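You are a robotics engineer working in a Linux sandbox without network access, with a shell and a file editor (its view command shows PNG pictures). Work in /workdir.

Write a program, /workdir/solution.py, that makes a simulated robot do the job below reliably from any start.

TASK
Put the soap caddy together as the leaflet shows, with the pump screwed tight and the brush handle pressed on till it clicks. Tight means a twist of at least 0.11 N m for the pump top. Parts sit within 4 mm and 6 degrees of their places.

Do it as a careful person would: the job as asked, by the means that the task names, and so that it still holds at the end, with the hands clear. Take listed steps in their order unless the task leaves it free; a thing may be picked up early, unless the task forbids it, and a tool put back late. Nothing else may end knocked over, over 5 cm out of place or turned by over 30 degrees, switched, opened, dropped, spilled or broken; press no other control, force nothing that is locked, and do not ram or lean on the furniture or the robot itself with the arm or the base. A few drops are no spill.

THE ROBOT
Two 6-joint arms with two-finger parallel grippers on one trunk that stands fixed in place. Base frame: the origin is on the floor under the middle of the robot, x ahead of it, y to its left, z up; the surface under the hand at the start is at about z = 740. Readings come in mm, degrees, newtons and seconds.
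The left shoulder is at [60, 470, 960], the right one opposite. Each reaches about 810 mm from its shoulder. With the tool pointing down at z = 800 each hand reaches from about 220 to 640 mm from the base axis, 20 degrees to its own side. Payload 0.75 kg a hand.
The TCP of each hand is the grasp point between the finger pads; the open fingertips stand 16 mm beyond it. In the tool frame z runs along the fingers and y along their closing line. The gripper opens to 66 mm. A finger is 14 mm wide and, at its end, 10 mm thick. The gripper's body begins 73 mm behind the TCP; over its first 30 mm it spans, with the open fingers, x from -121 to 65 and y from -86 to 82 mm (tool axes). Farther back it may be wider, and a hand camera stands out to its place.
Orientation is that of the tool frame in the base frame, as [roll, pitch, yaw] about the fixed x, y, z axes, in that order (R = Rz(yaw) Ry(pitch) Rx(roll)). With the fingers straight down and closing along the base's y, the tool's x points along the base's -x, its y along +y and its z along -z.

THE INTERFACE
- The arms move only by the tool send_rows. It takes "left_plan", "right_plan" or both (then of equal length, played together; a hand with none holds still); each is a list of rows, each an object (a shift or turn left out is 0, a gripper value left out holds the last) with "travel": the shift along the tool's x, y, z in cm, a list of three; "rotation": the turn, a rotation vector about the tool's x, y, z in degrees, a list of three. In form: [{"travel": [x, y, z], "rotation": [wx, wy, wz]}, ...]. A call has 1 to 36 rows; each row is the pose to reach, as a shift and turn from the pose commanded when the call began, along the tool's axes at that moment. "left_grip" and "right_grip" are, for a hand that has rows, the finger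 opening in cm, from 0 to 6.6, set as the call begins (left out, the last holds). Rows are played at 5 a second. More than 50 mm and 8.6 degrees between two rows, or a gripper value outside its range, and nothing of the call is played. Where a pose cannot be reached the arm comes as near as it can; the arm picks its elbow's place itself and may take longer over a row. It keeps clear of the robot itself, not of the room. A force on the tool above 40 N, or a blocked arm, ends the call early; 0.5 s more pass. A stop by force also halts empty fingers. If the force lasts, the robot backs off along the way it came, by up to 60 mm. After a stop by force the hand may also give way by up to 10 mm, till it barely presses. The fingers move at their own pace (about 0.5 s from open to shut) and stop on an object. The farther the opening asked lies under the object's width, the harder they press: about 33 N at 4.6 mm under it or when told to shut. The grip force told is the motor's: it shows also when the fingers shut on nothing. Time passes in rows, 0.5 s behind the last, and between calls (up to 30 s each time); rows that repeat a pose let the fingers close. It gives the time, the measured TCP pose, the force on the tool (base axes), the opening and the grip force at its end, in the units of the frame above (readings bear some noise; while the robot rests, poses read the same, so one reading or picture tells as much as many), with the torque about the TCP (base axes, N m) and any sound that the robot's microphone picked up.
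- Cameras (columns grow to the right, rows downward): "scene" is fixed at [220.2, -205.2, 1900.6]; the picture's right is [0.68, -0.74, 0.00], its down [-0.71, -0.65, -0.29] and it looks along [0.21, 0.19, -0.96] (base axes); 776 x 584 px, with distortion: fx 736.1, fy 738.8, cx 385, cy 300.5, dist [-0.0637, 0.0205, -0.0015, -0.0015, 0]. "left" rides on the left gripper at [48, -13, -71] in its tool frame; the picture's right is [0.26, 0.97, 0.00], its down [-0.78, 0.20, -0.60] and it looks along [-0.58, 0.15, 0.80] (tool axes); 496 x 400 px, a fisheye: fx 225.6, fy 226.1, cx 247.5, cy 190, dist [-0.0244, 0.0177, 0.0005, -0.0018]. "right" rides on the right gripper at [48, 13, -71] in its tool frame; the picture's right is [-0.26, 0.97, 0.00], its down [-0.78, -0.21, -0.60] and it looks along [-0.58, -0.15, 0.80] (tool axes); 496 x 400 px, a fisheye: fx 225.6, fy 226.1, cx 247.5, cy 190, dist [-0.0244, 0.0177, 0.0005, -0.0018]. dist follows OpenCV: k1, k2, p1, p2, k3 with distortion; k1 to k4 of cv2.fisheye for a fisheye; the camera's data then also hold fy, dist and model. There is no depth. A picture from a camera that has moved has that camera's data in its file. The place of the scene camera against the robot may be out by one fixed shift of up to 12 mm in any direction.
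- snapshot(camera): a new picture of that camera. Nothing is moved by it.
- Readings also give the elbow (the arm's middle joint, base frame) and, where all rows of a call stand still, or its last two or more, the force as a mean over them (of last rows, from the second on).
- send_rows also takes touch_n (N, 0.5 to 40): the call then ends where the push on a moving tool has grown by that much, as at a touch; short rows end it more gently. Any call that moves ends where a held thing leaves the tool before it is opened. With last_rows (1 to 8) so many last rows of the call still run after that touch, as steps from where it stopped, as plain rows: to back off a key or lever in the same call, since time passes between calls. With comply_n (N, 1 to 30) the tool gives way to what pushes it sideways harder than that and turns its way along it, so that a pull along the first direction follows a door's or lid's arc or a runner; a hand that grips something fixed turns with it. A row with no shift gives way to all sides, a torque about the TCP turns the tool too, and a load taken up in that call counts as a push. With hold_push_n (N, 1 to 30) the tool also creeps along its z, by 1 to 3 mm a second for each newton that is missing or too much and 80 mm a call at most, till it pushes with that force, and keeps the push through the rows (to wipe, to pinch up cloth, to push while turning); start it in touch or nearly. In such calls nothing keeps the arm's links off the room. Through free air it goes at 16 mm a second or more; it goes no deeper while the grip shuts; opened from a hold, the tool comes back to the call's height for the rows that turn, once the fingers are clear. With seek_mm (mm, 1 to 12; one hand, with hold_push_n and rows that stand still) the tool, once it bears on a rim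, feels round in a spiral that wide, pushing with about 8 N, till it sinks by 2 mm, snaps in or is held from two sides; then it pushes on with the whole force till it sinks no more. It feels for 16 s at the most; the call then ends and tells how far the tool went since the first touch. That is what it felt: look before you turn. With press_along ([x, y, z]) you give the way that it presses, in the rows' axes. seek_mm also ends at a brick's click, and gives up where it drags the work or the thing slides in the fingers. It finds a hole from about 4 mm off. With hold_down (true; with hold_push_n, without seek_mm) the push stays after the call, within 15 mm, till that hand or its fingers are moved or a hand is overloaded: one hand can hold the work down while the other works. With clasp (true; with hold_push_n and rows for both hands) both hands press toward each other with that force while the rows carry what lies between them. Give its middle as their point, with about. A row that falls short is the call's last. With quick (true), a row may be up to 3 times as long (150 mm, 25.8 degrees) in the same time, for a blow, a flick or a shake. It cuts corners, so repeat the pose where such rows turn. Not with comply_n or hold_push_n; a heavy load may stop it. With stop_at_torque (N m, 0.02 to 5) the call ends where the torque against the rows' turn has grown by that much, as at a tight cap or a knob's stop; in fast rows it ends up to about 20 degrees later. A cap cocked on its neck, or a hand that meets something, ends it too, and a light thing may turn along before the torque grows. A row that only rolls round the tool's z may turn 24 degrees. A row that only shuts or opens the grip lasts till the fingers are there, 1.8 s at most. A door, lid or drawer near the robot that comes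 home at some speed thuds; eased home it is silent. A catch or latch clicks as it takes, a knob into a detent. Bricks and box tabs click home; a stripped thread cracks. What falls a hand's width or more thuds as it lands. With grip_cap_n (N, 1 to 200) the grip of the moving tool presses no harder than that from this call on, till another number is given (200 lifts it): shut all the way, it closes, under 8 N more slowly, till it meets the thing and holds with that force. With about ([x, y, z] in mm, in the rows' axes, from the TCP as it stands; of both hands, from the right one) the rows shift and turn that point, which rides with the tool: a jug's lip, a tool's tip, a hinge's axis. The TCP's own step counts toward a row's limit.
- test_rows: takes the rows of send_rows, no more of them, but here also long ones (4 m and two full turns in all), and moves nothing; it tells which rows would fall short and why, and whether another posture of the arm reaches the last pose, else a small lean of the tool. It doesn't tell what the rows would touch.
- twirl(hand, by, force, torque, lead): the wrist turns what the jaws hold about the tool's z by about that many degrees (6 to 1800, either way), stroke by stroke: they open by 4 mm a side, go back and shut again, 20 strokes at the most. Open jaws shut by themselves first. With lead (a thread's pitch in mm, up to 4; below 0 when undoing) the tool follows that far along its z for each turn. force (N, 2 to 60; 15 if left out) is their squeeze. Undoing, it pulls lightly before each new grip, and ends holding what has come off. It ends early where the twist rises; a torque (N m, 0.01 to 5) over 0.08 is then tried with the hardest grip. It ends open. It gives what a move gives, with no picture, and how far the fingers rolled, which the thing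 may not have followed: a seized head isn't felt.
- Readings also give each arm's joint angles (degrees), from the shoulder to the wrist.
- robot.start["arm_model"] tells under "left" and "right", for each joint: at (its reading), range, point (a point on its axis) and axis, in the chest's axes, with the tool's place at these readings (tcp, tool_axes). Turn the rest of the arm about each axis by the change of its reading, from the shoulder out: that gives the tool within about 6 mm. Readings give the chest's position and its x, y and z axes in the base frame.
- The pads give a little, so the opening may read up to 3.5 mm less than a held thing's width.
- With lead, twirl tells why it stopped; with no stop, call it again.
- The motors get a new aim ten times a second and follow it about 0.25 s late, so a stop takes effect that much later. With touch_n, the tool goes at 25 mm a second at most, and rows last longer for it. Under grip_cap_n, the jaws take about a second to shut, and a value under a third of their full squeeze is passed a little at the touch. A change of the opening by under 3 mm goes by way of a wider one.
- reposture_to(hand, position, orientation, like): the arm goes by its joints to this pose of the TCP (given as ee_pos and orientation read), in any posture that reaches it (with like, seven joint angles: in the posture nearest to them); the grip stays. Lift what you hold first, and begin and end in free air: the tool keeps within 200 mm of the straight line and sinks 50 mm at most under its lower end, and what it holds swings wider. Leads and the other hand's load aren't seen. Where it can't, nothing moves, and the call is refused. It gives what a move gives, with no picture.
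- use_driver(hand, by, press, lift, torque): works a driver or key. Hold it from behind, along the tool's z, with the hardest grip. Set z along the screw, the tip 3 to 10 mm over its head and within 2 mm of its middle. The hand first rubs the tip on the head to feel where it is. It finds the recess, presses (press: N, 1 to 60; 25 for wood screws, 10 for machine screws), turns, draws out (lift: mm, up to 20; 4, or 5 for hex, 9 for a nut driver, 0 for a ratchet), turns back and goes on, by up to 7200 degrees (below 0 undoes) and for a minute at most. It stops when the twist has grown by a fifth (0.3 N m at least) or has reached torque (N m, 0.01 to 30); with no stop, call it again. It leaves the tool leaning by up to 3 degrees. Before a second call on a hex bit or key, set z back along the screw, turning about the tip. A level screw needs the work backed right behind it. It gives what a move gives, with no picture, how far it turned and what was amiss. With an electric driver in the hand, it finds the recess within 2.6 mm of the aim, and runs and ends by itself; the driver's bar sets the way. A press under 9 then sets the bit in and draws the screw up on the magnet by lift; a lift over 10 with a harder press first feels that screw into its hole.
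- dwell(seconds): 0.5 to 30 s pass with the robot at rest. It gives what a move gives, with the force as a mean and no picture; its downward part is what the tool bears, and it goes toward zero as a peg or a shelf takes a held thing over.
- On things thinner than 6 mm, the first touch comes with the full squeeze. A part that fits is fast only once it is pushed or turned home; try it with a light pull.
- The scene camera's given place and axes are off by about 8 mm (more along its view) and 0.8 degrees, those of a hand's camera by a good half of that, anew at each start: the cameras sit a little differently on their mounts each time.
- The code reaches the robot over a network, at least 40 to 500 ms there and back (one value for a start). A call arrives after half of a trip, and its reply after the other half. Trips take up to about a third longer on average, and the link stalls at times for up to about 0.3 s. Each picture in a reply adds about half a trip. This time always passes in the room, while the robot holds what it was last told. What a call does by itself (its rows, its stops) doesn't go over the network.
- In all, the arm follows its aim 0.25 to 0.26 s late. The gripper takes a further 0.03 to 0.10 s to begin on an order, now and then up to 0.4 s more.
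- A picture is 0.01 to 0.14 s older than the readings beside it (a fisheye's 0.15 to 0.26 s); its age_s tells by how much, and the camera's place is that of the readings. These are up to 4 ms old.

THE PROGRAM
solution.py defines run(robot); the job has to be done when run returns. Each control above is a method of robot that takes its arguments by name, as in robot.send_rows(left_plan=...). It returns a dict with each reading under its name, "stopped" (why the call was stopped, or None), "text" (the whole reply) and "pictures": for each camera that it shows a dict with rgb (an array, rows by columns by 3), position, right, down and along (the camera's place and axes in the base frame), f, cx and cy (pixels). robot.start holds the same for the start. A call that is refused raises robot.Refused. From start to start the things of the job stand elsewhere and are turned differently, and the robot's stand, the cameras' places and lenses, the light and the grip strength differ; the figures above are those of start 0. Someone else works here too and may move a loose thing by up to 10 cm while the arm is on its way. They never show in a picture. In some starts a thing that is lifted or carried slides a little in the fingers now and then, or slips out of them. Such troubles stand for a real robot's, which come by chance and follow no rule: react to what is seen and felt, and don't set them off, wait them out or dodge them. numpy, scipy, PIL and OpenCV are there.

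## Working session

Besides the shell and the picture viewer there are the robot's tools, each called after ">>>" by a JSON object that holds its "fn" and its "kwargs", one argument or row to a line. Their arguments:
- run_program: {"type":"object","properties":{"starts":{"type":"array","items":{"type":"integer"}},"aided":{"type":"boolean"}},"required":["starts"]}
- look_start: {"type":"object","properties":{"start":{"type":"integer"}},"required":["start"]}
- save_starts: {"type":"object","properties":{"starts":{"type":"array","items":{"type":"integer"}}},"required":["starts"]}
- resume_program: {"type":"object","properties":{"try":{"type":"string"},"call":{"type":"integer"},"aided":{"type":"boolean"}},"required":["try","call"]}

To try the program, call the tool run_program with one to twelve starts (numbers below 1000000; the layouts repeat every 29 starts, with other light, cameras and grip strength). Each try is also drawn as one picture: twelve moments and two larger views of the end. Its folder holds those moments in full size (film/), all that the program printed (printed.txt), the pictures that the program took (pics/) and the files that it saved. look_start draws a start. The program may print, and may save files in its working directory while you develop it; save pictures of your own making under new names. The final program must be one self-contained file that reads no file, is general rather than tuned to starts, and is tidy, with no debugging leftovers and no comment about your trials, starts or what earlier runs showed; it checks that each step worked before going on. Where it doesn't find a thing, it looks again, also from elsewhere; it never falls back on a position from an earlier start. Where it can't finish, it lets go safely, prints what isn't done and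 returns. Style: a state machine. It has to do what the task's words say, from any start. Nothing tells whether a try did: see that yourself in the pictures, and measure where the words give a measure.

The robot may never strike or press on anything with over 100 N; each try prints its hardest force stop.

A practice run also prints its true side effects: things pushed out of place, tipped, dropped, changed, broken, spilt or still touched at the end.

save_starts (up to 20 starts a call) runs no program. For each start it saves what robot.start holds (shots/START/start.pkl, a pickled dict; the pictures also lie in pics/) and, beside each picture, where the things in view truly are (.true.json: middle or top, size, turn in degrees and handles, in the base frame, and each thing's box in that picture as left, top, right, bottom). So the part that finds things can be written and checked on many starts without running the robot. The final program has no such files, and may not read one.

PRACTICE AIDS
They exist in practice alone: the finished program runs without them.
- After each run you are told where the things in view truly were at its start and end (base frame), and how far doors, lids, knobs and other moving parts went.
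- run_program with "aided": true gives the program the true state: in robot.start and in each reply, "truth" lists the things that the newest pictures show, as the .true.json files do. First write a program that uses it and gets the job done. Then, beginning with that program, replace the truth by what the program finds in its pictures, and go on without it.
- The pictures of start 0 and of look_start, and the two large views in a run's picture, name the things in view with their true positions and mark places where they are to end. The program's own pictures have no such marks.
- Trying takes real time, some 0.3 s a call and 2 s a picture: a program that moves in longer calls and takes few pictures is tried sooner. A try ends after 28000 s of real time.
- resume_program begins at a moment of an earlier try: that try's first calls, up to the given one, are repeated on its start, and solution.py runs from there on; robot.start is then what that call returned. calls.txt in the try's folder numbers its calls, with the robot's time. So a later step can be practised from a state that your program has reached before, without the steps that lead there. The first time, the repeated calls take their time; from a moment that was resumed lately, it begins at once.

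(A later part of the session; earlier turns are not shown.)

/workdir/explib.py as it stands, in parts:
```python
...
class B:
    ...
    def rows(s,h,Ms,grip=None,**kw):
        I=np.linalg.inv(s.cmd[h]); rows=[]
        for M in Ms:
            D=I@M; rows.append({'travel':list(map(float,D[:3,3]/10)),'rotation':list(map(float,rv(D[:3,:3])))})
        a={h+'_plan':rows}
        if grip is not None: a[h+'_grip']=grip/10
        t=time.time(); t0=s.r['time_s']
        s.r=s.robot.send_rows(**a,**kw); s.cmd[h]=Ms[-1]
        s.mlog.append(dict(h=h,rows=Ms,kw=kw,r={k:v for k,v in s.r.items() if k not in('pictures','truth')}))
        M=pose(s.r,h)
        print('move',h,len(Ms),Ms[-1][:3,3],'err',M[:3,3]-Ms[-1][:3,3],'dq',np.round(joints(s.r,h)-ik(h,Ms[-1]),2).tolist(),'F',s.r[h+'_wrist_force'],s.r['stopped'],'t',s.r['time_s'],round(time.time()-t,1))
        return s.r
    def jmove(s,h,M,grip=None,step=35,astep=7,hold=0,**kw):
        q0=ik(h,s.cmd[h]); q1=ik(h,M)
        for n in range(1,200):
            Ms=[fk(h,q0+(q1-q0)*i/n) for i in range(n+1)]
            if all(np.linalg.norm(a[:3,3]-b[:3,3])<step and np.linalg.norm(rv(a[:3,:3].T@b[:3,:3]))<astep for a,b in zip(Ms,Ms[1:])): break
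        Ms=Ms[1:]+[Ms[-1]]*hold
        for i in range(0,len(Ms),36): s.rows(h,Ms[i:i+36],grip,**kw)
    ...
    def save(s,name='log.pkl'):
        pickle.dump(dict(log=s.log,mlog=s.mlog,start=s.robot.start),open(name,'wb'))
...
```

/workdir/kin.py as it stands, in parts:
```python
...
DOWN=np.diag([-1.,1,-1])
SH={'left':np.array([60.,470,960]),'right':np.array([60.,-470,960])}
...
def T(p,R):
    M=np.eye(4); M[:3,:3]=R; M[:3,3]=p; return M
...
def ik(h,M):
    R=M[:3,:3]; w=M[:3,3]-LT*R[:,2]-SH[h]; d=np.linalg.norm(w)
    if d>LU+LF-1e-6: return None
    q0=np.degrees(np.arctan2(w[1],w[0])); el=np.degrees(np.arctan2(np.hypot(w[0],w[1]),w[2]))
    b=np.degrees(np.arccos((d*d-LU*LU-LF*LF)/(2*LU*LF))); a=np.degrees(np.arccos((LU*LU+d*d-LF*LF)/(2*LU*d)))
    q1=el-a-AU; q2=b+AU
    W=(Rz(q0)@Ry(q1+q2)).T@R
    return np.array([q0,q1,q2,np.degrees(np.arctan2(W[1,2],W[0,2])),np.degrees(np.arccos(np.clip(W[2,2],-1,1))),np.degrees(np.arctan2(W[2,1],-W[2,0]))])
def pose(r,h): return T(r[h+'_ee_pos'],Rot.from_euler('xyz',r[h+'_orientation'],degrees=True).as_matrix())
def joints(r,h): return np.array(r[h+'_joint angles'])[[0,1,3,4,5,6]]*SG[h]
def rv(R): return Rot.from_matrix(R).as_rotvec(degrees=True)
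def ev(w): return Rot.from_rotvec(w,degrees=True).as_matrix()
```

View /workdir/v/b.png

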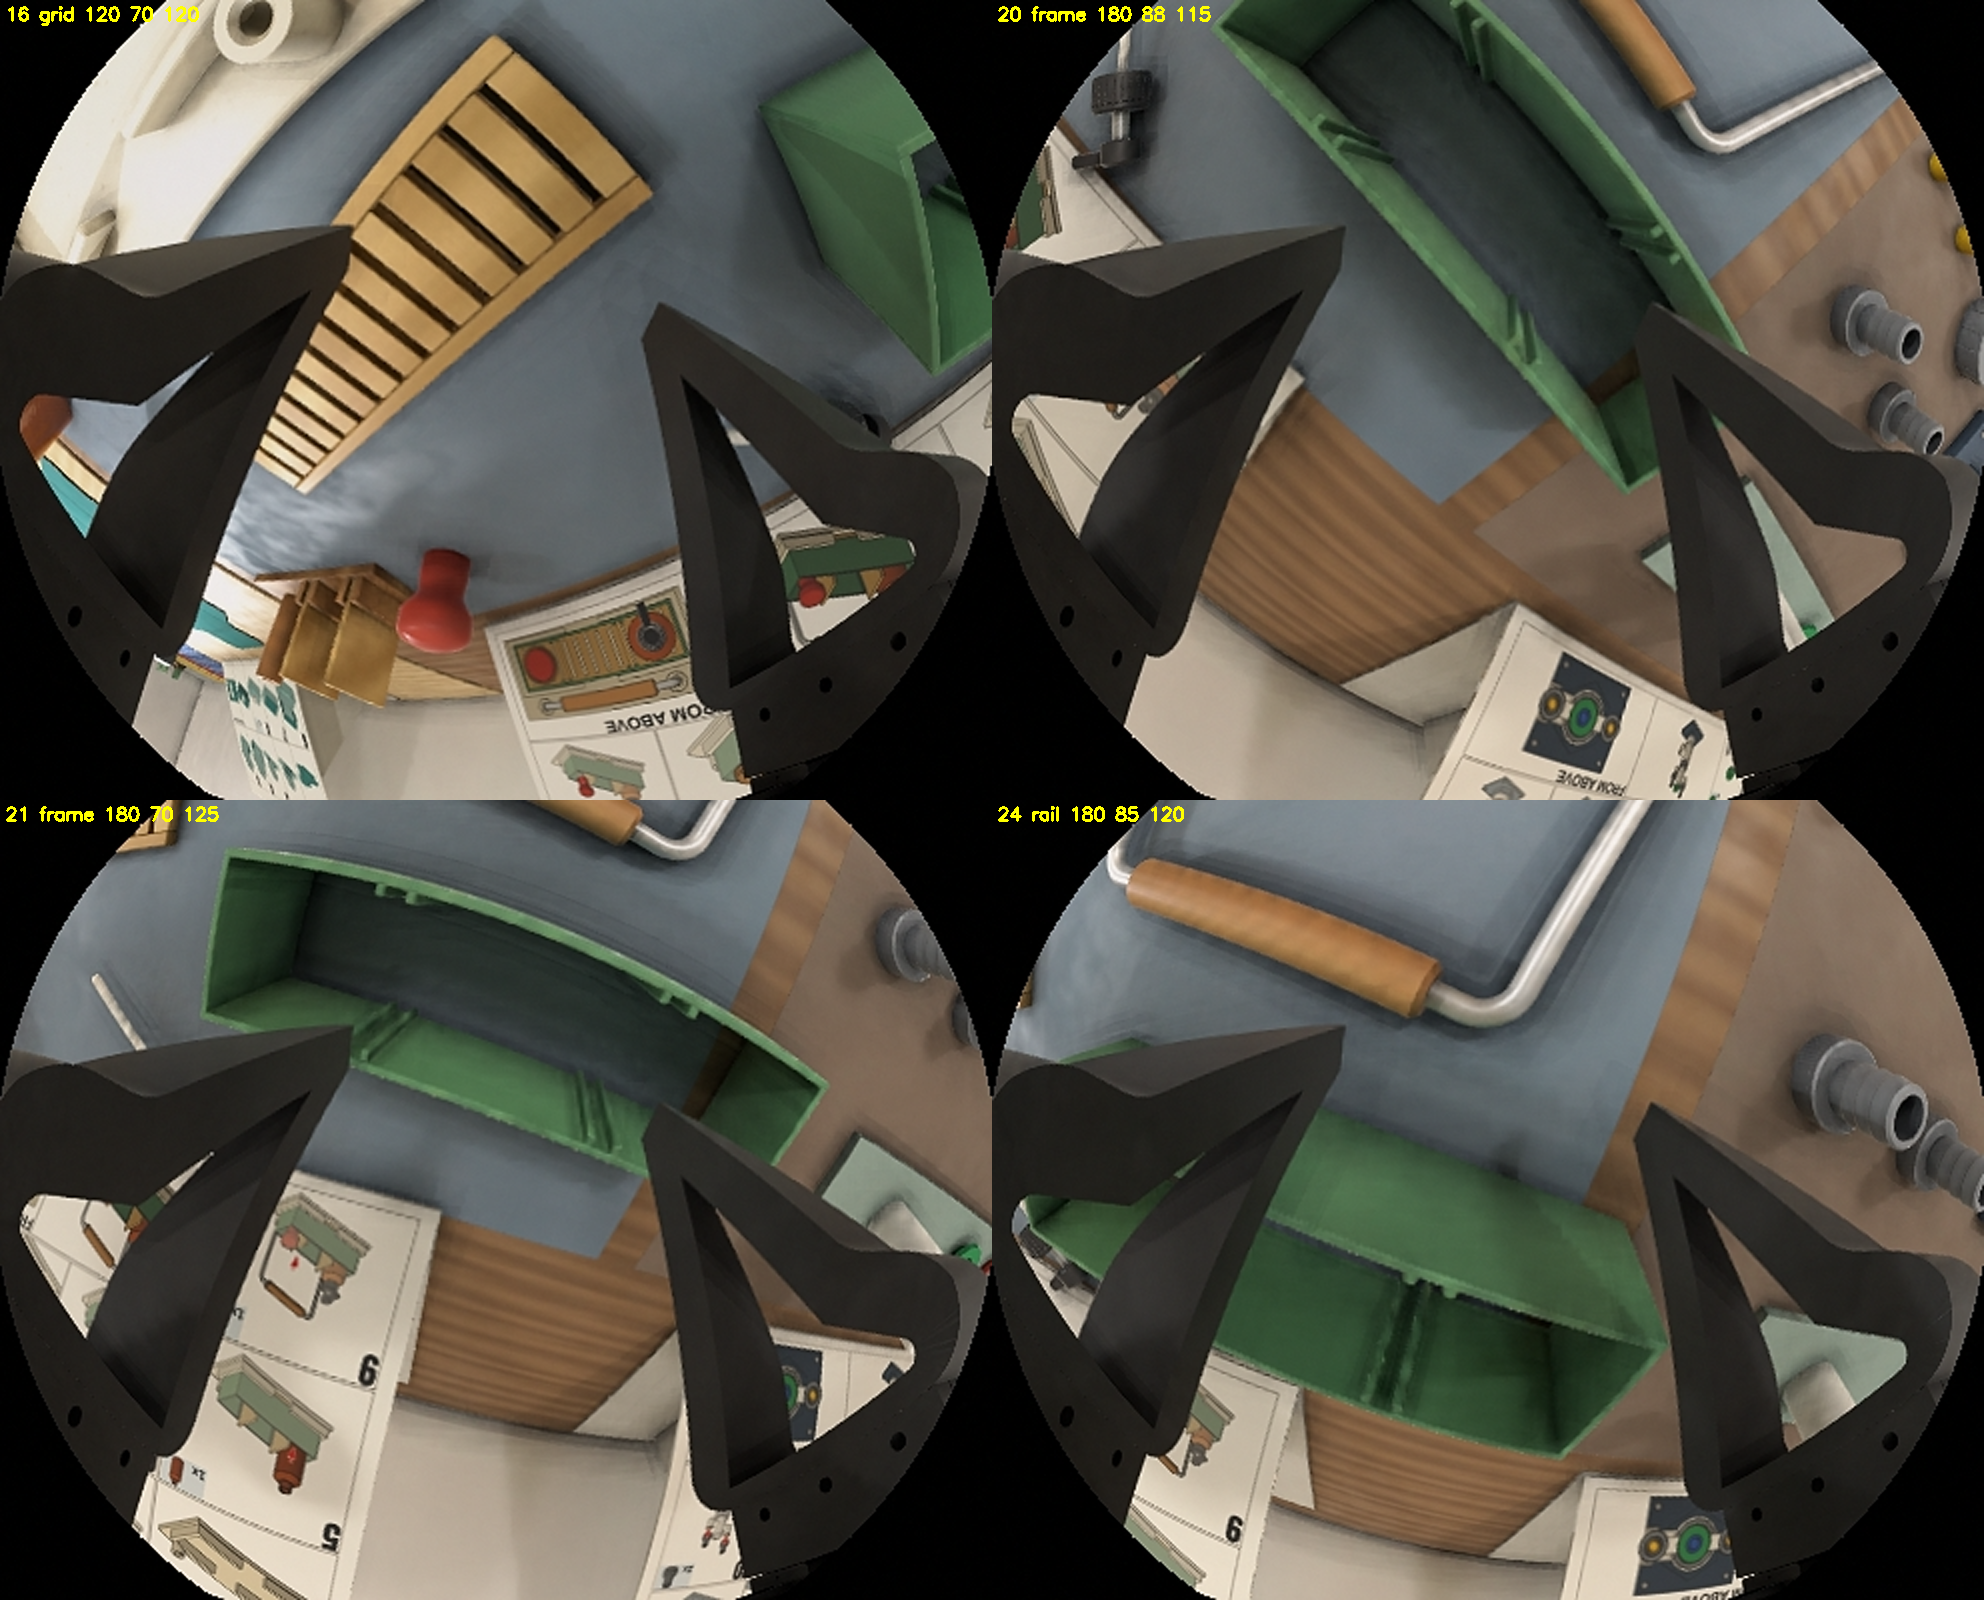

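View /workdir/v/a.png

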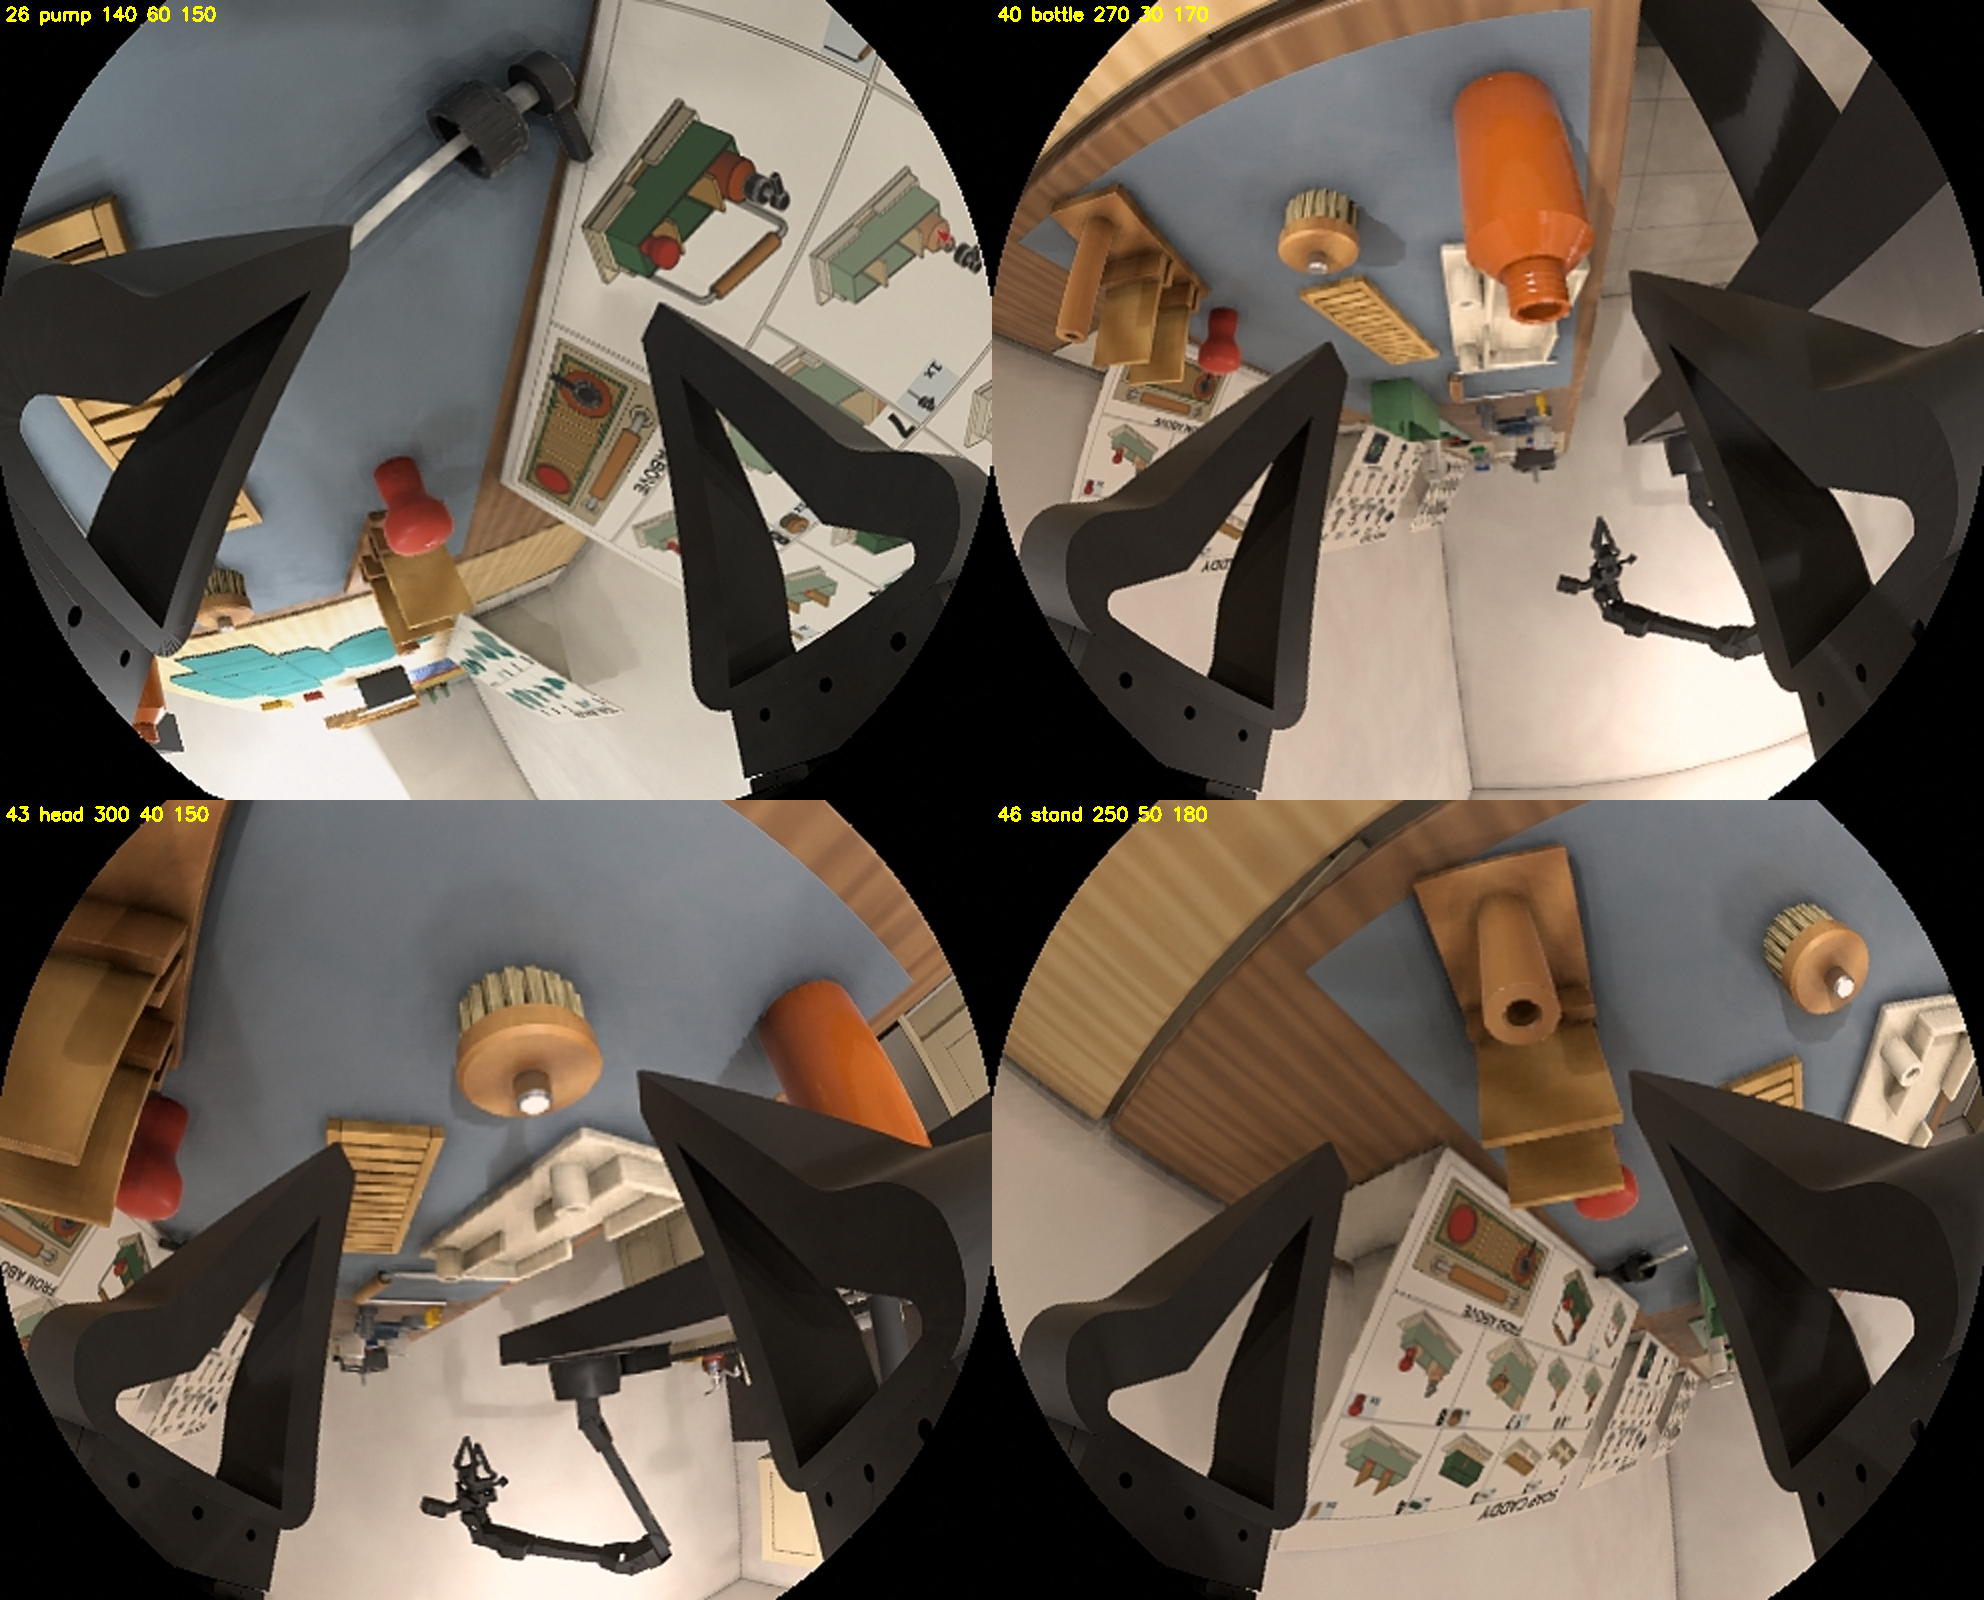

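```bash
cd /workdir && cat > t.py <<'E'
from kin import *
import pickle
np.set_printoptions(precision=2,suppress=True,linewidth=200)
D=pickle.load(open('runs/005_start0/log.pkl','rb'))
prev={h:ik(h,pose(D['start'],h)) for h in SH}; pm=dict(prev)
for m in D['mlog'][:62]:
    h=m['h']; qc=ik(h,m['rows'][-1]); q=joints(m['r'],h)
    f=lambda a,n=2:' '.join(f'%6.{n}f'%x for x in a)
    print(h[0],len(m['rows']),'q',f(qc[1:3],0),'dcmd',f(qc-prev[h],1),'| err',f(q-qc),'|',f(m['r'][h+'_wrist_force'],1))
    prev[h]=qc
E
python3 t.py | sed 's/  */ /g'
```

```text
l 4 q 16 74 dcmd 0.0 0.0 0.0 -0.0 0.0 0.0 | err 0.01 -0.04 -0.02 0.04 0.13 0.11 | -0.6 2.0 -1.9
l 4 q 16 74 dcmd 0.0 0.0 -0.0 0.0 0.0 0.0 | err 0.01 0.06 -0.12 0.14 0.23 0.11 | 0.1 1.4 -1.9
l 4 q 16 74 dcmd 0.0 0.0 0.0 0.0 0.0 0.0 | err 0.01 0.06 -0.02 0.14 -0.07 0.01 | 2.1 -1.9 1.7
l 4 q 16 74 dcmd 0.0 0.0 0.0 0.0 0.0 0.0 | err 0.01 0.06 -0.02 -0.06 -0.07 0.01 | -0.2 -1.2 0.0
l 4 q 16 74 dcmd 0.0 0.0 0.0 0.0 0.0 0.0 | err 0.01 0.06 -0.02 0.04 -0.07 0.01 | 0.7 0.8 -0.9
l 4 q 16 74 dcmd 0.0 0.0 0.0 0.0 0.0 0.0 | err 0.01 0.06 -0.02 0.04 -0.07 0.01 | 0.0 0.0 -0.9
l 4 q 16 74 dcmd 0.0 0.0 0.0 0.0 0.0 0.0 | err -0.09 0.06 -0.02 0.14 -0.07 0.01 | -0.3 0.5 0.5
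l 1 q 16 74 dcmd 0.0 0.0 0.0 0.0 0.0 0.0 | err -0.09 0.06 -0.02 0.14 0.03 0.01 | -0.7 -0.2 -0.3
l 12 q 53 35 dcmd -3.7 37.2 -38.1 0.0 -0.0 76.2 | err -0.09 0.24 -0.52 0.20 0.67 -0.29 | -5.2 6.5 -0.4
l 3 q 53 39 dcmd 0.0 0.0 3.4 0.0 -3.4 0.0 | err -0.09 0.01 -0.29 0.10 0.29 -0.19 | 1.5 -2.1 1.4
l 1 q 53 35 dcmd 0.0 -0.0 -3.4 -0.0 3.4 0.0 | err -0.09 0.24 0.58 0.10 -0.23 -0.09 | -2.0 3.9 -1.9
l 12 q 35 70 dcmd -6.5 -18.2 34.2 9.3 -20.4 -89.2 | err -0.00 1.27 -0.48 0.17 0.41 0.40 | 3.1 -5.2 -0.6
l 4 q 38 74 dcmd 0.0 3.3 4.0 0.5 -7.2 -1.3 | err -0.00 -0.28 -0.67 0.16 0.44 0.42 | 0.0 -0.5 1.0
l 2 q 35 70 dcmd 0.0 -3.3 -4.0 -0.5 7.2 1.3 | err -0.00 1.27 0.42 0.27 -0.19 0.10 | -0.3 -0.2 -1.9
l 13 q 25 88 dcmd 12.5 -9.5 18.1 -22.4 -20.8 102.1 | err -0.28 0.98 -0.08 0.35 0.08 -0.18 | 3.3 -4.1 -0.7
l 4 q 30 91 dcmd 0.0 5.0 3.6 -2.0 -8.3 2.9 | err -0.18 -0.49 -0.26 0.05 0.27 -0.16 | 0.5 -0.1 1.6
l 2 q 25 88 dcmd 0.0 -5.0 -3.6 2.0 8.3 -2.9 | err 0.02 0.98 0.62 -0.25 -0.22 0.52 | 0.1 0.3 -2.3
l 6 q 49 44 dcmd -1.7 23.5 -43.6 16.3 46.2 -18.5 | err 0.19 -0.38 0.37 -0.23 -0.15 0.29 | -4.5 5.8 -1.2
l 5 q 54 53 dcmd 0.0 4.9 8.7 0.0 -13.5 -0.8 | err 0.09 -0.16 -1.28 -0.13 1.06 0.15 | 0.3 0.0 2.1
l 3 q 49 44 dcmd -0.0 -4.9 -8.7 -0.0 13.5 0.8 | err -0.01 1.62 -0.13 -0.13 0.15 -0.21 | 0.2 -0.9 -2.5
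l 11 q 26 85 dcmd -2.9 -22.8 40.7 5.8 -32.9 -76.7 | err 0.21 1.16 -0.70 0.06 0.55 0.25 | 3.5 -4.5 -0.5
l 5 q 33 90 dcmd 0.0 7.4 5.1 1.4 -12.4 -2.5 | err 0.21 -0.16 -0.62 0.10 0.32 0.16 | 0.7 -0.4 3.0
l 3 q 26 85 dcmd 0.0 -7.4 -5.1 -1.4 12.4 2.5 | err 0.11 1.16 0.30 0.26 -0.05 -0.25 | 0.3 0.4 -1.8
l 13 q 20 96 dcmd 11.0 -5.5 10.9 -24.9 -14.9 103.6 | err -0.41 0.90 -0.31 0.37 0.23 -0.45 | 3.0 -2.9 -1.5
l 5 q 28 100 dcmd 0.0 8.0 4.4 -4.1 -11.8 5.6 | err -0.21 -0.18 -0.58 -0.10 0.19 -0.04 | 0.4 -1.3 1.9
l 3 q 20 96 dcmd 0.0 -8.0 -4.4 4.1 11.8 -5.6 | err -0.11 1.30 -0.11 -0.33 -0.07 0.45 | -0.9 -0.8 -3.0
l 9 q 54 35 dcmd -2.9 33.8 -60.6 4.3 55.8 38.0 | err 0.16 0.01 -0.49 0.04 0.31 -0.43 | -4.6 4.5 -0.4
l 5 q 58 45 dcmd -0.0 3.4 9.7 0.4 -12.9 2.6 | err -0.14 0.26 -1.38 0.07 0.49 -0.54 | 1.2 -0.7 1.5
l 3 q 54 35 dcmd 0.0 -3.4 -9.7 -0.4 12.9 -2.6 | err -0.14 2.21 -1.19 0.34 0.41 -0.03 | 0.2 -0.3 -1.4
l 20 q 57 38 dcmd 6.6 2.8 2.5 -1.8 -26.3 -111.3 | err -0.04 0.60 -1.98 -0.17 1.24 0.13 | 0.4 0.0 1.3
l 3 q 34 76 dcmd 4.2 -22.8 38.4 -16.5 -26.6 20.0 | err -0.08 1.59 -1.05 -0.02 0.78 0.08 | 4.2 -2.8 -1.5
l 4 q 40 79 dcmd 0.0 5.5 3.4 -4.3 -7.6 6.4 | err 0.02 -0.29 -0.77 0.27 0.74 -0.47 | 0.0 -0.8 1.7
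l 2 q 34 76 dcmd -0.0 -5.5 -3.4 4.3 7.6 -6.4 | err -0.08 1.19 0.25 -0.12 0.08 -0.02 | 0.2 -0.3 -1.0
l 11 q 65 32 dcmd -7.1 31.2 -43.8 29.8 30.8 25.2 | err 0.02 -0.28 0.04 -0.20 0.34 -0.38 | -6.3 6.1 0.5
l 12 q 53 36 dcmd 23.2 -12.4 3.9 -6.4 16.2 -57.4 | err -0.34 2.28 -1.56 -0.25 0.54 -0.01 | 4.1 -0.7 -1.3
l 3 q 53 39 dcmd 0.0 0.1 3.1 0.0 -3.2 0.4 | err -0.34 2.07 -2.09 -0.59 1.25 -0.37 | 6.4 -2.7 0.3
l 1 q 53 36 dcmd 0.0 -0.1 -3.1 -0.0 3.2 -0.4 | err -0.34 2.18 -1.06 -0.55 0.74 -0.21 | 0.0 -0.2 -2.4
l 5 q 28 81 dcmd -7.2 -24.8 44.8 11.3 -36.7 11.4 | err 0.01 1.33 -0.51 -0.89 0.27 0.03 | 4.8 -1.6 -0.9
l 3 q 31 84 dcmd 0.0 2.5 2.6 0.3 -5.1 -0.5 | err 0.01 -0.52 0.05 -0.86 0.15 0.26 | 0.3 -0.6 2.0
l 1 q 28 81 dcmd 0.0 -2.5 -2.6 -0.3 5.1 0.5 | err -0.09 0.93 0.79 -0.59 -0.23 -0.07 | 0.3 -0.4 -2.7
l 11 q 47 50 dcmd 12.8 18.2 -31.2 -22.4 26.3 77.4 | err -0.03 0.02 0.07 -0.15 0.14 -0.20 | -7.5 1.6 -1.4
l 3 q 47 52 dcmd 0.0 0.7 2.0 -0.0 -2.6 0.8 | err -0.03 0.05 -0.55 -0.11 0.50 -0.31 | -1.7 0.6 0.5
l 1 q 47 50 dcmd 0.0 -0.7 -2.0 0.0 2.6 -0.8 | err -0.03 0.72 -0.03 -0.25 0.04 0.10 | -4.1 0.4 -0.9
l 14 q 48 46 dcmd -1.5 1.0 -3.2 10.4 4.8 -94.0 | err 0.27 -0.02 0.40 -0.85 -0.28 0.40 | -4.4 1.5 -0.3
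l 4 q 51 53 dcmd 0.0 3.2 6.9 -0.0 -10.1 1.2 | err 0.27 -0.75 1.07 -0.81 -0.61 0.25 | 0.5 -0.1 0.9
l 2 q 48 46 dcmd 0.0 -3.2 -6.9 0.0 10.1 -1.2 | err 0.07 1.08 1.50 -0.85 -0.98 0.30 | 3.2 -1.0 -2.5
l 5 q 39 62 dcmd -4.7 -9.0 16.0 7.0 -14.1 25.2 | err 0.11 1.71 -0.79 -0.80 0.58 0.21 | 5.6 -1.1 0.0
l 4 q 42 67 dcmd 0.0 3.5 4.9 -0.0 -8.5 0.0 | err 0.11 -0.32 -0.54 -0.60 0.56 0.21 | 0.4 -0.8 2.0
l 2 q 39 62 dcmd -0.0 -3.5 -4.9 -0.0 8.5 -0.0 | err 0.01 1.61 -0.29 -0.60 0.28 0.21 | 1.9 0.8 -1.6
l 4 q 24 88 dcmd -5.9 -14.8 26.0 -4.4 -2.1 -4.6 | err -0.19 1.39 -0.97 -0.39 0.20 0.27 | 3.7 -2.1 -1.2
l 3 q 26 91 dcmd -0.0 2.4 2.4 -0.1 -4.8 0.4 | err -0.09 -0.34 -0.53 -0.29 0.57 0.18 | 0.4 0.8 0.3
l 1 q 24 88 dcmd 0.0 -2.4 -2.4 0.1 4.8 -0.4 | err -0.19 1.19 0.53 -0.39 -0.30 0.57 | -0.1 -0.4 -2.2
l 3 q 4 117 dcmd -9.8 -19.3 28.8 11.9 -26.5 -15.5 | err 0.18 1.01 -0.64 -0.69 0.18 0.46 | 3.2 -1.7 0.4
l 4 q 10 121 dcmd 0.0 5.7 3.6 1.3 -9.2 -1.8 | err 0.28 -0.31 -0.65 -0.68 0.52 0.70 | 0.0 -0.6 0.9
l 2 q 4 117 dcmd 0.0 -5.7 -3.6 -1.3 9.2 1.8 | err 0.18 0.21 0.86 -0.39 -0.02 0.16 | 1.4 -1.6 -1.2
l 5 q 30 78 dcmd 19.6 25.7 -39.5 -10.2 31.3 24.6 | err 0.22 -0.62 1.34 -0.27 -0.66 0.10 | -4.0 1.4 -0.9
l 6 q 40 84 dcmd 0.0 9.7 6.0 -0.2 -15.6 0.8 | err -0.38 -0.67 -0.17 -0.45 0.58 -0.30 | 0.0 -0.8 1.8
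l 4 q 30 78 dcmd 0.0 -9.7 -6.0 0.2 15.6 -0.8 | err -0.38 1.58 0.04 -0.57 -0.06 0.20 | 1.3 0.8 -2.4
l 6 q -8 132 dcmd -7.9 -37.8 54.1 8.2 -34.9 -12.0 | err 0.74 1.12 -0.51 -1.18 -0.37 1.48 | 3.2 -1.6 -0.7
l 5 q 9 138 dcmd 0.0 16.3 6.5 4.3 -22.7 -5.2 | err 0.04 0.38 -0.46 -1.13 -0.46 0.91 | 1.3 -0.3 1.4
l 3 q -8 132 dcmd 0.0 -16.3 -6.5 -4.3 22.7 5.2 | err -0.16 0.92 0.59 -0.08 -1.17 -0.52 | 0.1 0.4 -1.7
l 15 q 51 44 dcmd -15.6 58.7 -87.3 11.1 12.0 82.5 | err 0.11 -0.08 -0.19 -0.48 0.54 0.21 | -4.4 2.8 1.9
```

```bash
cd /workdir && cat > t.py <<'E'
from kin import *
import pickle
from scipy.optimize import least_squares
np.set_printoptions(precision=2,suppress=True,linewidth=200)
D=pickle.load(open('runs/005_start0/log.pkl','rb'))
for h in SH:
    M0=pose(D['start'],h); ml=[m for m in D['mlog'] if m['h']==h]
    def feats(q):
        a=np.sin(np.radians(q[1]+AU)); b=np.sin(np.radians(q[1]+q[2])); return a,b
    def res(x,ret=False):
        C0=M0@T(x[:3],ev(x[3:6])); O=C0@np.linalg.inv(M0)
        q=ik(h,M0); out=[]; E=[]
        for m in ml:
            for M in m['rows']:
                qc=ik(h,O@M)
                if qc is None: qc=ik(h,M)
                a,b=feats(qc)
                sag=x[6:12]+np.array([0,x[18]*a+x[19]*b,x[20]*b,0,0,0])
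                w=np.abs(x[12:18])+np.array([0,x[21]*a,0,0,0,0])
                q=np.clip(q,qc+sag-w,qc+sag+w)
            qm=joints(m['r'],h); out.append(q-qm); E.append(qm-qc); q=qm
        if ret: return np.array(out),np.array(E),C0
        return np.r_[np.ravel(out),x[:3]*1e-3]
    x0=np.r_[np.zeros(12),np.ones(6)*.3,0,0,0,0]
    s=least_squares(res,x0,loss='soft_l1',f_scale=.15,diff_step=None)
    o,E,C0=res(s.x,True)
    print(h,'off',s.x[:6],'C0 rot',rv(C0[:3,:3]@DOWN.T),'\nsag',s.x[6:12],'\nw',s.x[12:18],s.x[18:],'\nrms',o.std(0),E.std(0))
E
python3 t.py
```

```text
left off [-2.29  2.02 -9.46  0.79 -0.69 -0.33] C0 rot [-0.08 -0.1   0.23] 
sag [-0.43  3.69 -0.12 -0.02 -0.35 -0.01] 
w [0.14 0.71 0.52 0.16 0.24 0.21] [ 1.1  -3.36  0.77  0.32] 
rms [0.14 0.25 0.49 0.17 0.35 0.22] [0.18 0.82 0.7  0.22 0.42 0.3 ]
right off [ 3.77 -2.7  -6.24  0.9  -0.46  0.79] C0 rot [ 0.09  0.85 -0.9 ] 
sag [ 0.66 -0.83 -0.57  0.03 -0.08 -0.21] 
w [0.13 0.37 0.34 0.24 0.19 0.21] [-0.37  2.2   1.06  0.65] 
rms [0.07 0.21 0.45 0.14 0.29 0.17] [0.13 0.73 0.56 0.26 0.34 0.25]
```

```bash
cd /workdir && cat > exp3.py <<'E'
def run(robot):
    b=B(robot); h='left'
    print(robot.test_rows(left_plan=[{'travel':[-40,0,0]},{'travel':[0,0,1]}]))
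    P=T([450,150,830],DOWN)
    b.jmove(h,T([450,150,900],DOWN)); b.jmove(h,P)
    def go(d,n=1,**kw):
        M=b.cmd[h].copy(); M[:3,3]+=d; b.rows(h,[M]*n,**kw)
    go([0,0,0],10); go([0,0,0],20)
    for d,n in (([0,0,2],10),([0,0,-2],14),([1.5,0,0],6),([-1.5,0,0],8),([0,1.5,0],6),([0,-1.5,0],8)):
        print('--',d)
        for i in range(n): go(d)
        go([0,0,0],15)
    b.save()
E
sed -i "s/print('move',h,len(Ms),Ms\[-1\]\[:3,3\],'err',M\[:3,3\]-Ms\[-1\]\[:3,3\],'dq'/print(len(Ms),Ms[-1][:3,3],'at',M[:3,3],'dq'/; s/,'t',s.r\['time_s'\],round(time.time()-t,1))/,s.r['time_s'])/" explib.py
cat kin.py explib.py exp3.py > solution.py
```

```text
(no output)
```

>>> {"fn": "run_program", "kwargs": {
  "starts": [2]
}}

```text
start 2: the program ran to its end; ended at 80 s after 63 calls; force stops 0; side effects: none; picture: runs/006_start2/film.png
truly, at the start (base frame, mm): drip dish middle [384.0, 84.0, 758.0], turned -95.0 degrees; bamboo grid middle [496.0, 70.0, 744.0], turned -93.0 degrees; caddy frame middle [579.0, 288.0, 770.0], turned -53.0 degrees; bamboo partition middle [630.0, -19.0, 785.0], turned -108.0 degrees; bamboo partition middle [616.0, -62.0, 785.0], turned -108.0 degrees; soap bottle middle [457.0, -100.0, 795.0], turned 71.0 degrees; brush head middle [379.0, -126.0, 761.0], turned -19.0 degrees; cloth rail middle [367.0, 355.0, 747.0], turned -93.0 degrees; pump top middle [665.0, -159.0, 756.0], turned -159.0 degrees; brush handle middle [605.0, 115.0, 767.0], turned -134.0 degrees; teal mailer right wall top middle [363.0, -710.0, 741.0], turned to 0.0 degrees (shut 90.0, open 0.0); teal mailer right outer wall middle [363.0, -675.0, 741.0], turned to -0.0 degrees (shut 90.0, open 0.0); teal mailer right inner wall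 middle [363.0, -744.0, 741.0], turned to 0.0 degrees (shut 90.0, open 0.0); teal mailer right front ear middle [274.0, -666.0, 741.0], turned to -0.0 degrees (shut 90.0, open 0.0); teal mailer right back ear middle [452.0, -666.0, 741.0], turned to 0.0 degrees (shut 90.0, open 0.0); teal mailer middle [363.0, -550.0, 741.0], turned -90.0 degrees
truly, at the end (base frame, mm): drip dish middle [384.0, 84.0, 758.0], turned -95.0 degrees; bamboo grid middle [496.0, 70.0, 744.0], turned -93.0 degrees; caddy frame middle [579.0, 288.0, 770.0], turned -53.0 degrees; bamboo partition middle [630.0, -19.0, 785.0], turned -108.0 degrees; bamboo partition middle [616.0, -62.0, 785.0], turned -108.0 degrees; soap bottle middle [457.0, -100.0, 795.0], turned 71.0 degrees; brush head middle [379.0, -126.0, 761.0], turned -19.0 degrees; cloth rail middle [367.0, 355.0, 747.0], turned -93.0 degrees; pump top middle [665.0, -159.0, 756.0], turned -159.0 degrees; brush handle middle [605.0, 115.0, 767.0], turned -134.0 degrees; teal mailer right wall top middle [363.0, -710.0, 741.0], turned to 0.0 degrees (shut 90.0, open 0.0); teal mailer right outer wall middle [363.0, -675.0, 741.0], turned to -0.0 degrees (shut 90.0, open 0.0); teal mailer right inner wall middle [363.0, -744.0, 741.0], turned to 0.0 degrees (shut 90.0, open 0.0); teal mailer right front ear middle [274.0, -666.0, 741.0], turned to -0.0 degrees (shut 90.0, open 0.0); parts stand middle [615.0, -67.0, 781.0], turned -108.0 degrees; teal mailer right back ear middle [452.0, -666.0, 741.0], turned to 0.0 degrees (shut 90.0, open 0.0)
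truly, parts that move: teal mailer right wall top turns from 90 (shut) to 0 (open) degrees: 0 at the start, 0 to 0 on the way, 0 at the end; teal mailer right outer wall turns from 90 (shut) to 0 (open) degrees: -0 at the start, -0 to -0 on the way, -0 at the end; teal mailer right inner wall turns from 90 (shut) to 0 (open) degrees: 0 at the start, 0 to 0 on the way, 0 at the end; teal mailer right front ear turns from 90 (shut) to 0 (open) degrees: -0 at the start, -0 to -0 on the way, -0 at the end; teal mailer right back ear turns from 90 (shut) to 0 (open) degrees: 0 at the start, 0 to 0 on the way, 0 at the end
.59, -0.58, -0.3, 0.59, 0.15] F [2.8, -1.4, 0.7] None 52.3
1 [451.5 150.  822. ] at [451.8 150.  818.2] dq [0.16, 0.81, -0.68, -0.3, 0.58, 0.26] F [3.7, -1.9, 0.3] None 53.2
1 [450. 150. 822.] at [448.7 150.4 815.8] dq [0.07, 1.02, -0.59, -0.3, 0.57, 0.27] F [4.2, -3.0, -1.5] None 54.1
1 [448.5 150.  822. ] at [447.4 150.7 814.2] dq [0.08, 1.23, -0.58, -0.3, 0.45, 0.28] F [3.0, -3.2, -1.2] None 55.0
1 [447. 150. 822.] at [445.4 151.5 812. ] dq [0.09, 1.44, -0.48, -0.3, 0.44, 0.29] F [5.0, -3.6, -2.8] None 55.9
15 [447. 150. 822.] at [445.2 151.6 812.4] dq [0.09, 1.24, -0.38, -0.3, 0.44, 0.29] F [5.0, -4.2, -0.9] None 59.6
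-- [0, 1.5, 0]
1 [447.  151.5 822. ] at [445.1 151.6 812.3] dq [-0.05, 1.42, -0.61, -0.3, 0.49, 0.15] F [4.6, -4.2, -1.2] None 60.5
1 [447. 153. 822.] at [444.  152.3 811.3] dq [-0.18, 1.49, -0.63, -0.3, 0.44, 0.02] F [4.6, -3.4, -1.4] None 61.4
1 [447.  154.5 822. ] at [443.8 153.4 811.9] dq [-0.21, 1.46, -0.45, -0.3, 0.39, -0.11] F [4.5, -3.6, -2.0] None 62.4
1 [447. 156. 822.] at [443.4 155.2 812.5] dq [-0.25, 1.33, -0.37, -0.3, 0.34, -0.15] F [4.9, -4.5, -0.3] None 63.3
1 [447.  157.5 822. ] at [443.5 156.  812. ] dq [-0.28, 1.4, -0.58, -0.3, 0.38, -0.18] F [4.3, -4.9, -2.7] None 64.2
1 [447. 159. 822.] at [443.  157.9 812.7] dq [-0.31, 1.27, -0.4, -0.3, 0.43, -0.21] F [4.6, -4.0, -1.9] None 65.1
15 [447. 159. 822.] at [443.  158.1 813.2] dq [-0.21, 1.17, -0.3, -0.3, 0.43, -0.21] F [4.0, -4.1, -2.0] None 68.7
-- [0, -1.5, 0]
1 [447.  157.5 822. ] at [443.1 158.2 813.6] dq [-0.08, 1.0, 0.02, -0.3, 0.28, -0.08] F [1.9, -1.2, -0.5] None 69.6
1 [447. 156. 822.] at [443.4 157.6 813.9] dq [0.05, 0.83, 0.23, -0.3, 0.14, 0.05] F [-0.8, 0.8, -1.4] None 70.5
1 [447.  154.5 822. ] at [443.7 156.2 814.9] dq [-0.01, 0.56, 0.35, -0.3, -0.01, 0.19] F [-1.1, 1.5, -0.8] None 71.4
1 [447. 153. 822.] at [444.4 154.3 816.7] dq [0.02, 0.39, 0.37, -0.3, -0.06, 0.22] F [-2.7, 1.7, -1.2] None 72.5
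1 [447.  151.5 822. ] at [445.  152.9 818.4] dq [0.05, 0.22, 0.29, -0.3, -0.01, 0.25] F [-2.6, 1.8, -0.3] None 73.4
1 [447. 150. 822.] at [446.  151.2 820.5] dq [0.19, 0.04, 0.22, -0.3, 0.04, 0.29] F [-3.5, 1.8, -0.6] None 74.2
1 [447.  148.5 822. ] at [445.8 149.3 821.7] dq [0.12, -0.13, 0.25, -0.3, -0.02, 0.22] F [-3.6, 3.9, -1.1] None 75.1
1 [447. 147. 822.] at [446.  147.4 823.1] dq [0.05, -0.31, 0.28, -0.3, 0.03, 0.25] F [-4.1, 3.4, -0.2] None 76.0
15 [447. 147. 822.] at [446.3 147.  823.3] dq [0.05, -0.21, 0.18, -0.3, 0.13, 0.15] F [-3.2, 2.4, 0.4] None 79.7
```

```bash
cd /workdir; head -c 5000 runs/006*/printed.txt | sed 's/  */ /g'
```

```text
{'stopped': None, 'text': 'left hand would fall short: row 1, 2 (row 1: the arm is stretched; short by 236.0 mm and 0.0 degrees; another posture of the arm reaches the last pose)', 'left hand would fall short': 'row 1, 2 (row 1: the arm is stretched; short by 236.0 mm and 0.0 degrees; another posture of the arm reaches the last pose)', 'pictures': {}}
8 [450. 150. 900.] at [446.8 151.5 898.6] dq [0.07, -0.29, 0.81, -0.5, 0.08, 0.07] F [-3.7, 3.2, 0.3] None 2.5
3 [450. 150. 830.] at [451.6 147.2 834.3] dq [0.07, -0.06, -0.73, -0.5, 0.49, 0.07] F [0.2, 0.0, 1.8] None 3.8
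10 [450. 150. 830.] at [451.3 147.4 833.2] dq [0.07, 0.04, -0.73, -0.4, 0.39, 0.07] F [-0.3, 0.0, 1.6] None 6.4
20 [450. 150. 830.] at [450.9 147.7 832. ] dq [-0.03, 0.14, -0.63, -0.4, 0.29, 0.07] F [0.0, 0.1, 1.3] None 11.2
-- [0, 0, 2]
1 [450. 150. 832.] at [450.6 147.9 832. ] dq [-0.03, 0.31, -0.53, -0.4, 0.12, 0.07] F [-0.7, 2.3, -0.2] None 12.1
1 [450. 150. 834.] at [450.3 148.3 832. ] dq [-0.03, 0.48, -0.43, -0.4, 0.04, 0.07] F [-1.0, 0.3, -0.3] None 13.0
1 [450. 150. 836.] at [449.4 148.9 832.1] dq [-0.03, 0.66, -0.33, -0.4, 0.07, 0.07] F [0.7, -0.2, 0.8] None 13.9
1 [450. 150. 838.] at [448.6 149.9 832.4] dq [-0.03, 0.73, -0.22, -0.4, 0.2, 0.07] F [-1.2, 1.3, -1.1] None 14.8
1 [450. 150. 840.] at [448.1 150.3 832.6] dq [-0.03, 0.89, -0.11, -0.4, 0.12, 0.07] F [-0.2, 0.0, -0.9] None 15.7
1 [450. 150. 842.] at [447.9 150.1 832.5] dq [-0.03, 1.06, -0.0, -0.4, -0.06, 0.07] F [0.5, -0.7, -1.5] None 16.5
1 [450. 150. 844.] at [447.1 150.8 832.8] dq [-0.03, 1.23, 0.01, -0.4, -0.04, 0.07] F [0.5, 0.6, -2.2] None 17.4
1 [450. 150. 846.] at [446.8 151.2 834.1] dq [-0.03, 1.39, 0.03, -0.4, 0.08, 0.07] F [-0.5, -0.1, -1.8] None 18.3
1 [450. 150. 848.] at [446.6 151.1 834.7] dq [-0.03, 1.45, 0.05, -0.4, 0.1, 0.07] F [0.8, -1.1, -1.5] None 19.2
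1 [450. 150. 850.] at [446.2 151.6 836.6] dq [-0.03, 1.51, 0.07, -0.4, 0.12, 0.07] F [1.2, -1.3, -3.0] None 20.1
15 [450. 150. 850.] at [446.5 151. 838.3] dq [-0.03, 1.31, -0.03, -0.4, 0.22, 0.07] F [0.5, -0.5, -1.5] None 23.8
-- [0, 0, -2]
1 [450. 150. 848.] at [446.6 150.9 838.6] dq [-0.03, 1.15, -0.15, -0.4, 0.5, 0.07] F [0.6, -1.9, -1.7] None 24.7
1 [450. 150. 846.] at [447.4 150.7 838.6] dq [-0.03, 0.99, -0.27, -0.4, 0.58, 0.07] F [2.1, -2.5, -1.3] None 25.5
1 [450. 150. 844.] at [448.1 150. 838.8] dq [-0.03, 0.83, -0.39, -0.4, 0.56, 0.07] F [2.5, -2.5, 0.0] None 26.4
1 [450. 150. 842.] at [448.9 149.2 838.6] dq [-0.03, 0.66, -0.5, -0.4, 0.54, 0.07] F [3.6, -3.8, -0.1] None 27.3
1 [450. 150. 840.] at [449.2 149.1 837.7] dq [-0.03, 0.49, -0.41, -0.4, 0.42, 0.07] F [2.2, -2.8, -0.2] None 28.2
1 [450. 150. 838.] at [449.7 148.7 837.6] dq [-0.03, 0.33, -0.52, -0.4, 0.5, 0.07] F [2.2, -2.0, 1.5] None 29.1
1 [450. 150. 836.] at [449.4 148.7 836.9] dq [-0.03, 0.16, -0.43, -0.4, 0.57, 0.07] F [1.4, -0.9, 1.2] None 30.0
1 [450. 150. 834.] at [449.7 148.5 836.3] dq [-0.03, -0.02, -0.43, -0.4, 0.44, 0.07] F [2.2, -0.6, 0.3] None 30.9
1 [450. 150. 832.] at [450.3 148.2 835.6] dq [-0.03, -0.19, -0.43, -0.4, 0.42, 0.07] F [0.0, 0.0, 1.7] None 31.7
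1 [450. 150. 830.] at [450.3 148.1 835.3] dq [-0.03, -0.36, -0.53, -0.4, 0.69, 0.07] F [0.0, 0.0, 1.2] None 32.6
1 [450. 150. 828.] at [451. 147.7 833.2] dq [-0.03, -0.24, -0.62, -0.4, 0.56, 0.07] F [-0.1, -0.7, 1.5] None 33.5
1 [450. 150. 826.] at [450.6 147.8 830.7] dq [-0.03, -0.22, -0.71, -0.4, 0.63, 0.07] F [-1.5, 0.4, 0.9] None 34.4
1 [450. 150. 824.] at [451.1 147.4 829.6] dq [-0.03, -0.3, -0.7, -0.4, 0.6, 0.07] F [0.2, -1.7, 1.4] None 35.2
1 [450. 150. 822.] at [451.1 147.3 828.7] dq [-0.03, -0.38, -0.69, -0.4, 0.67, 0.07] F [0.5, -0.4, 0.7] None 36.1
15 [450. 150. 822.] at [450.7 147.7 827.6] dq [-0.03, -0.38, -0.59, -0.4, 0.57, 0.07] F [0.5, -0.5, 0.6] None 39.8
-- [1.5, 0, 0]
1 [451.5 150. 822. ] at [450.4 148. 826.3] dq [-0.14, -0.39, -0.08, -0.4, 0.38, -0.04] F [-2.1, 2.3, 0.5] None 40.7
1 [453. 150. 822.] at [450.8 147.9 824.5] dq [-0.25, -0.31, 0.12, -0.4, 0.19, -0.15] F [-4.2, 3.7, -1.2] None 41.6
1 [454.5 150. 822. ] at [451.4 147.7 824.5] dq [-0.25, -0.42, 0.23, -0.4, 0.2, -0.25] F [-3.7, 2.5, 1.1] None 42.5
1 [456. 150. 822.] at [453.6 148.3 824.2] dq [-0.16, -0.34, 0.14, -0.4, 0.21, -0.16] F [-4.2, 4.2, 0.9] None 43.4
1 [457.5 150. 822. ] at [454.7 148. 823.9] dq [-0.26, -0.36, 0.25, -0.4, 0.11, -0.16] F [-4.8, 3.1, 0.2] None 44.2
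1 [459. 150. 822.] at [456.1 148.1 823.9] dq [-0.27, -0.38, 0.27, -0.4, 0.02, -0.27] F [-4.4, 2.8, 1.2] None 45.1
15 [459. 150. 822.] at [456.5 147.9 824. ] dq [-0.27, -0.28, 0.17, -0.4, 0.12, -0.17] F [-3.4, 2.7, -0.5] None 48.8
-- [-1.5, 0, 0]
1 [457.5 150. 822. ] at [456.6 147.9 823.9] dq [-0.16, -0.06, -0.25, -0.4, 0.31, -0.06] F [-0.3, 0.7, 0.1] None 49.6
1 [456. 150. 822.] at [456.6 147.9 823.8] dq [-0.06, 0.16, -0.66, -0.4, 0.51, -0.06] F [-0.1, 0.7, 0.5] None 50.5
1 [454.5 150. 822. ] at [455.2 148.9 821.6] dq [0.05, 0.38, -0.67, -0.4, 0.5, 0.05] F [1.8, -1.7, 0.2] None 51.4
1 [453. 150. 822.] at [452.7 149.3 
```

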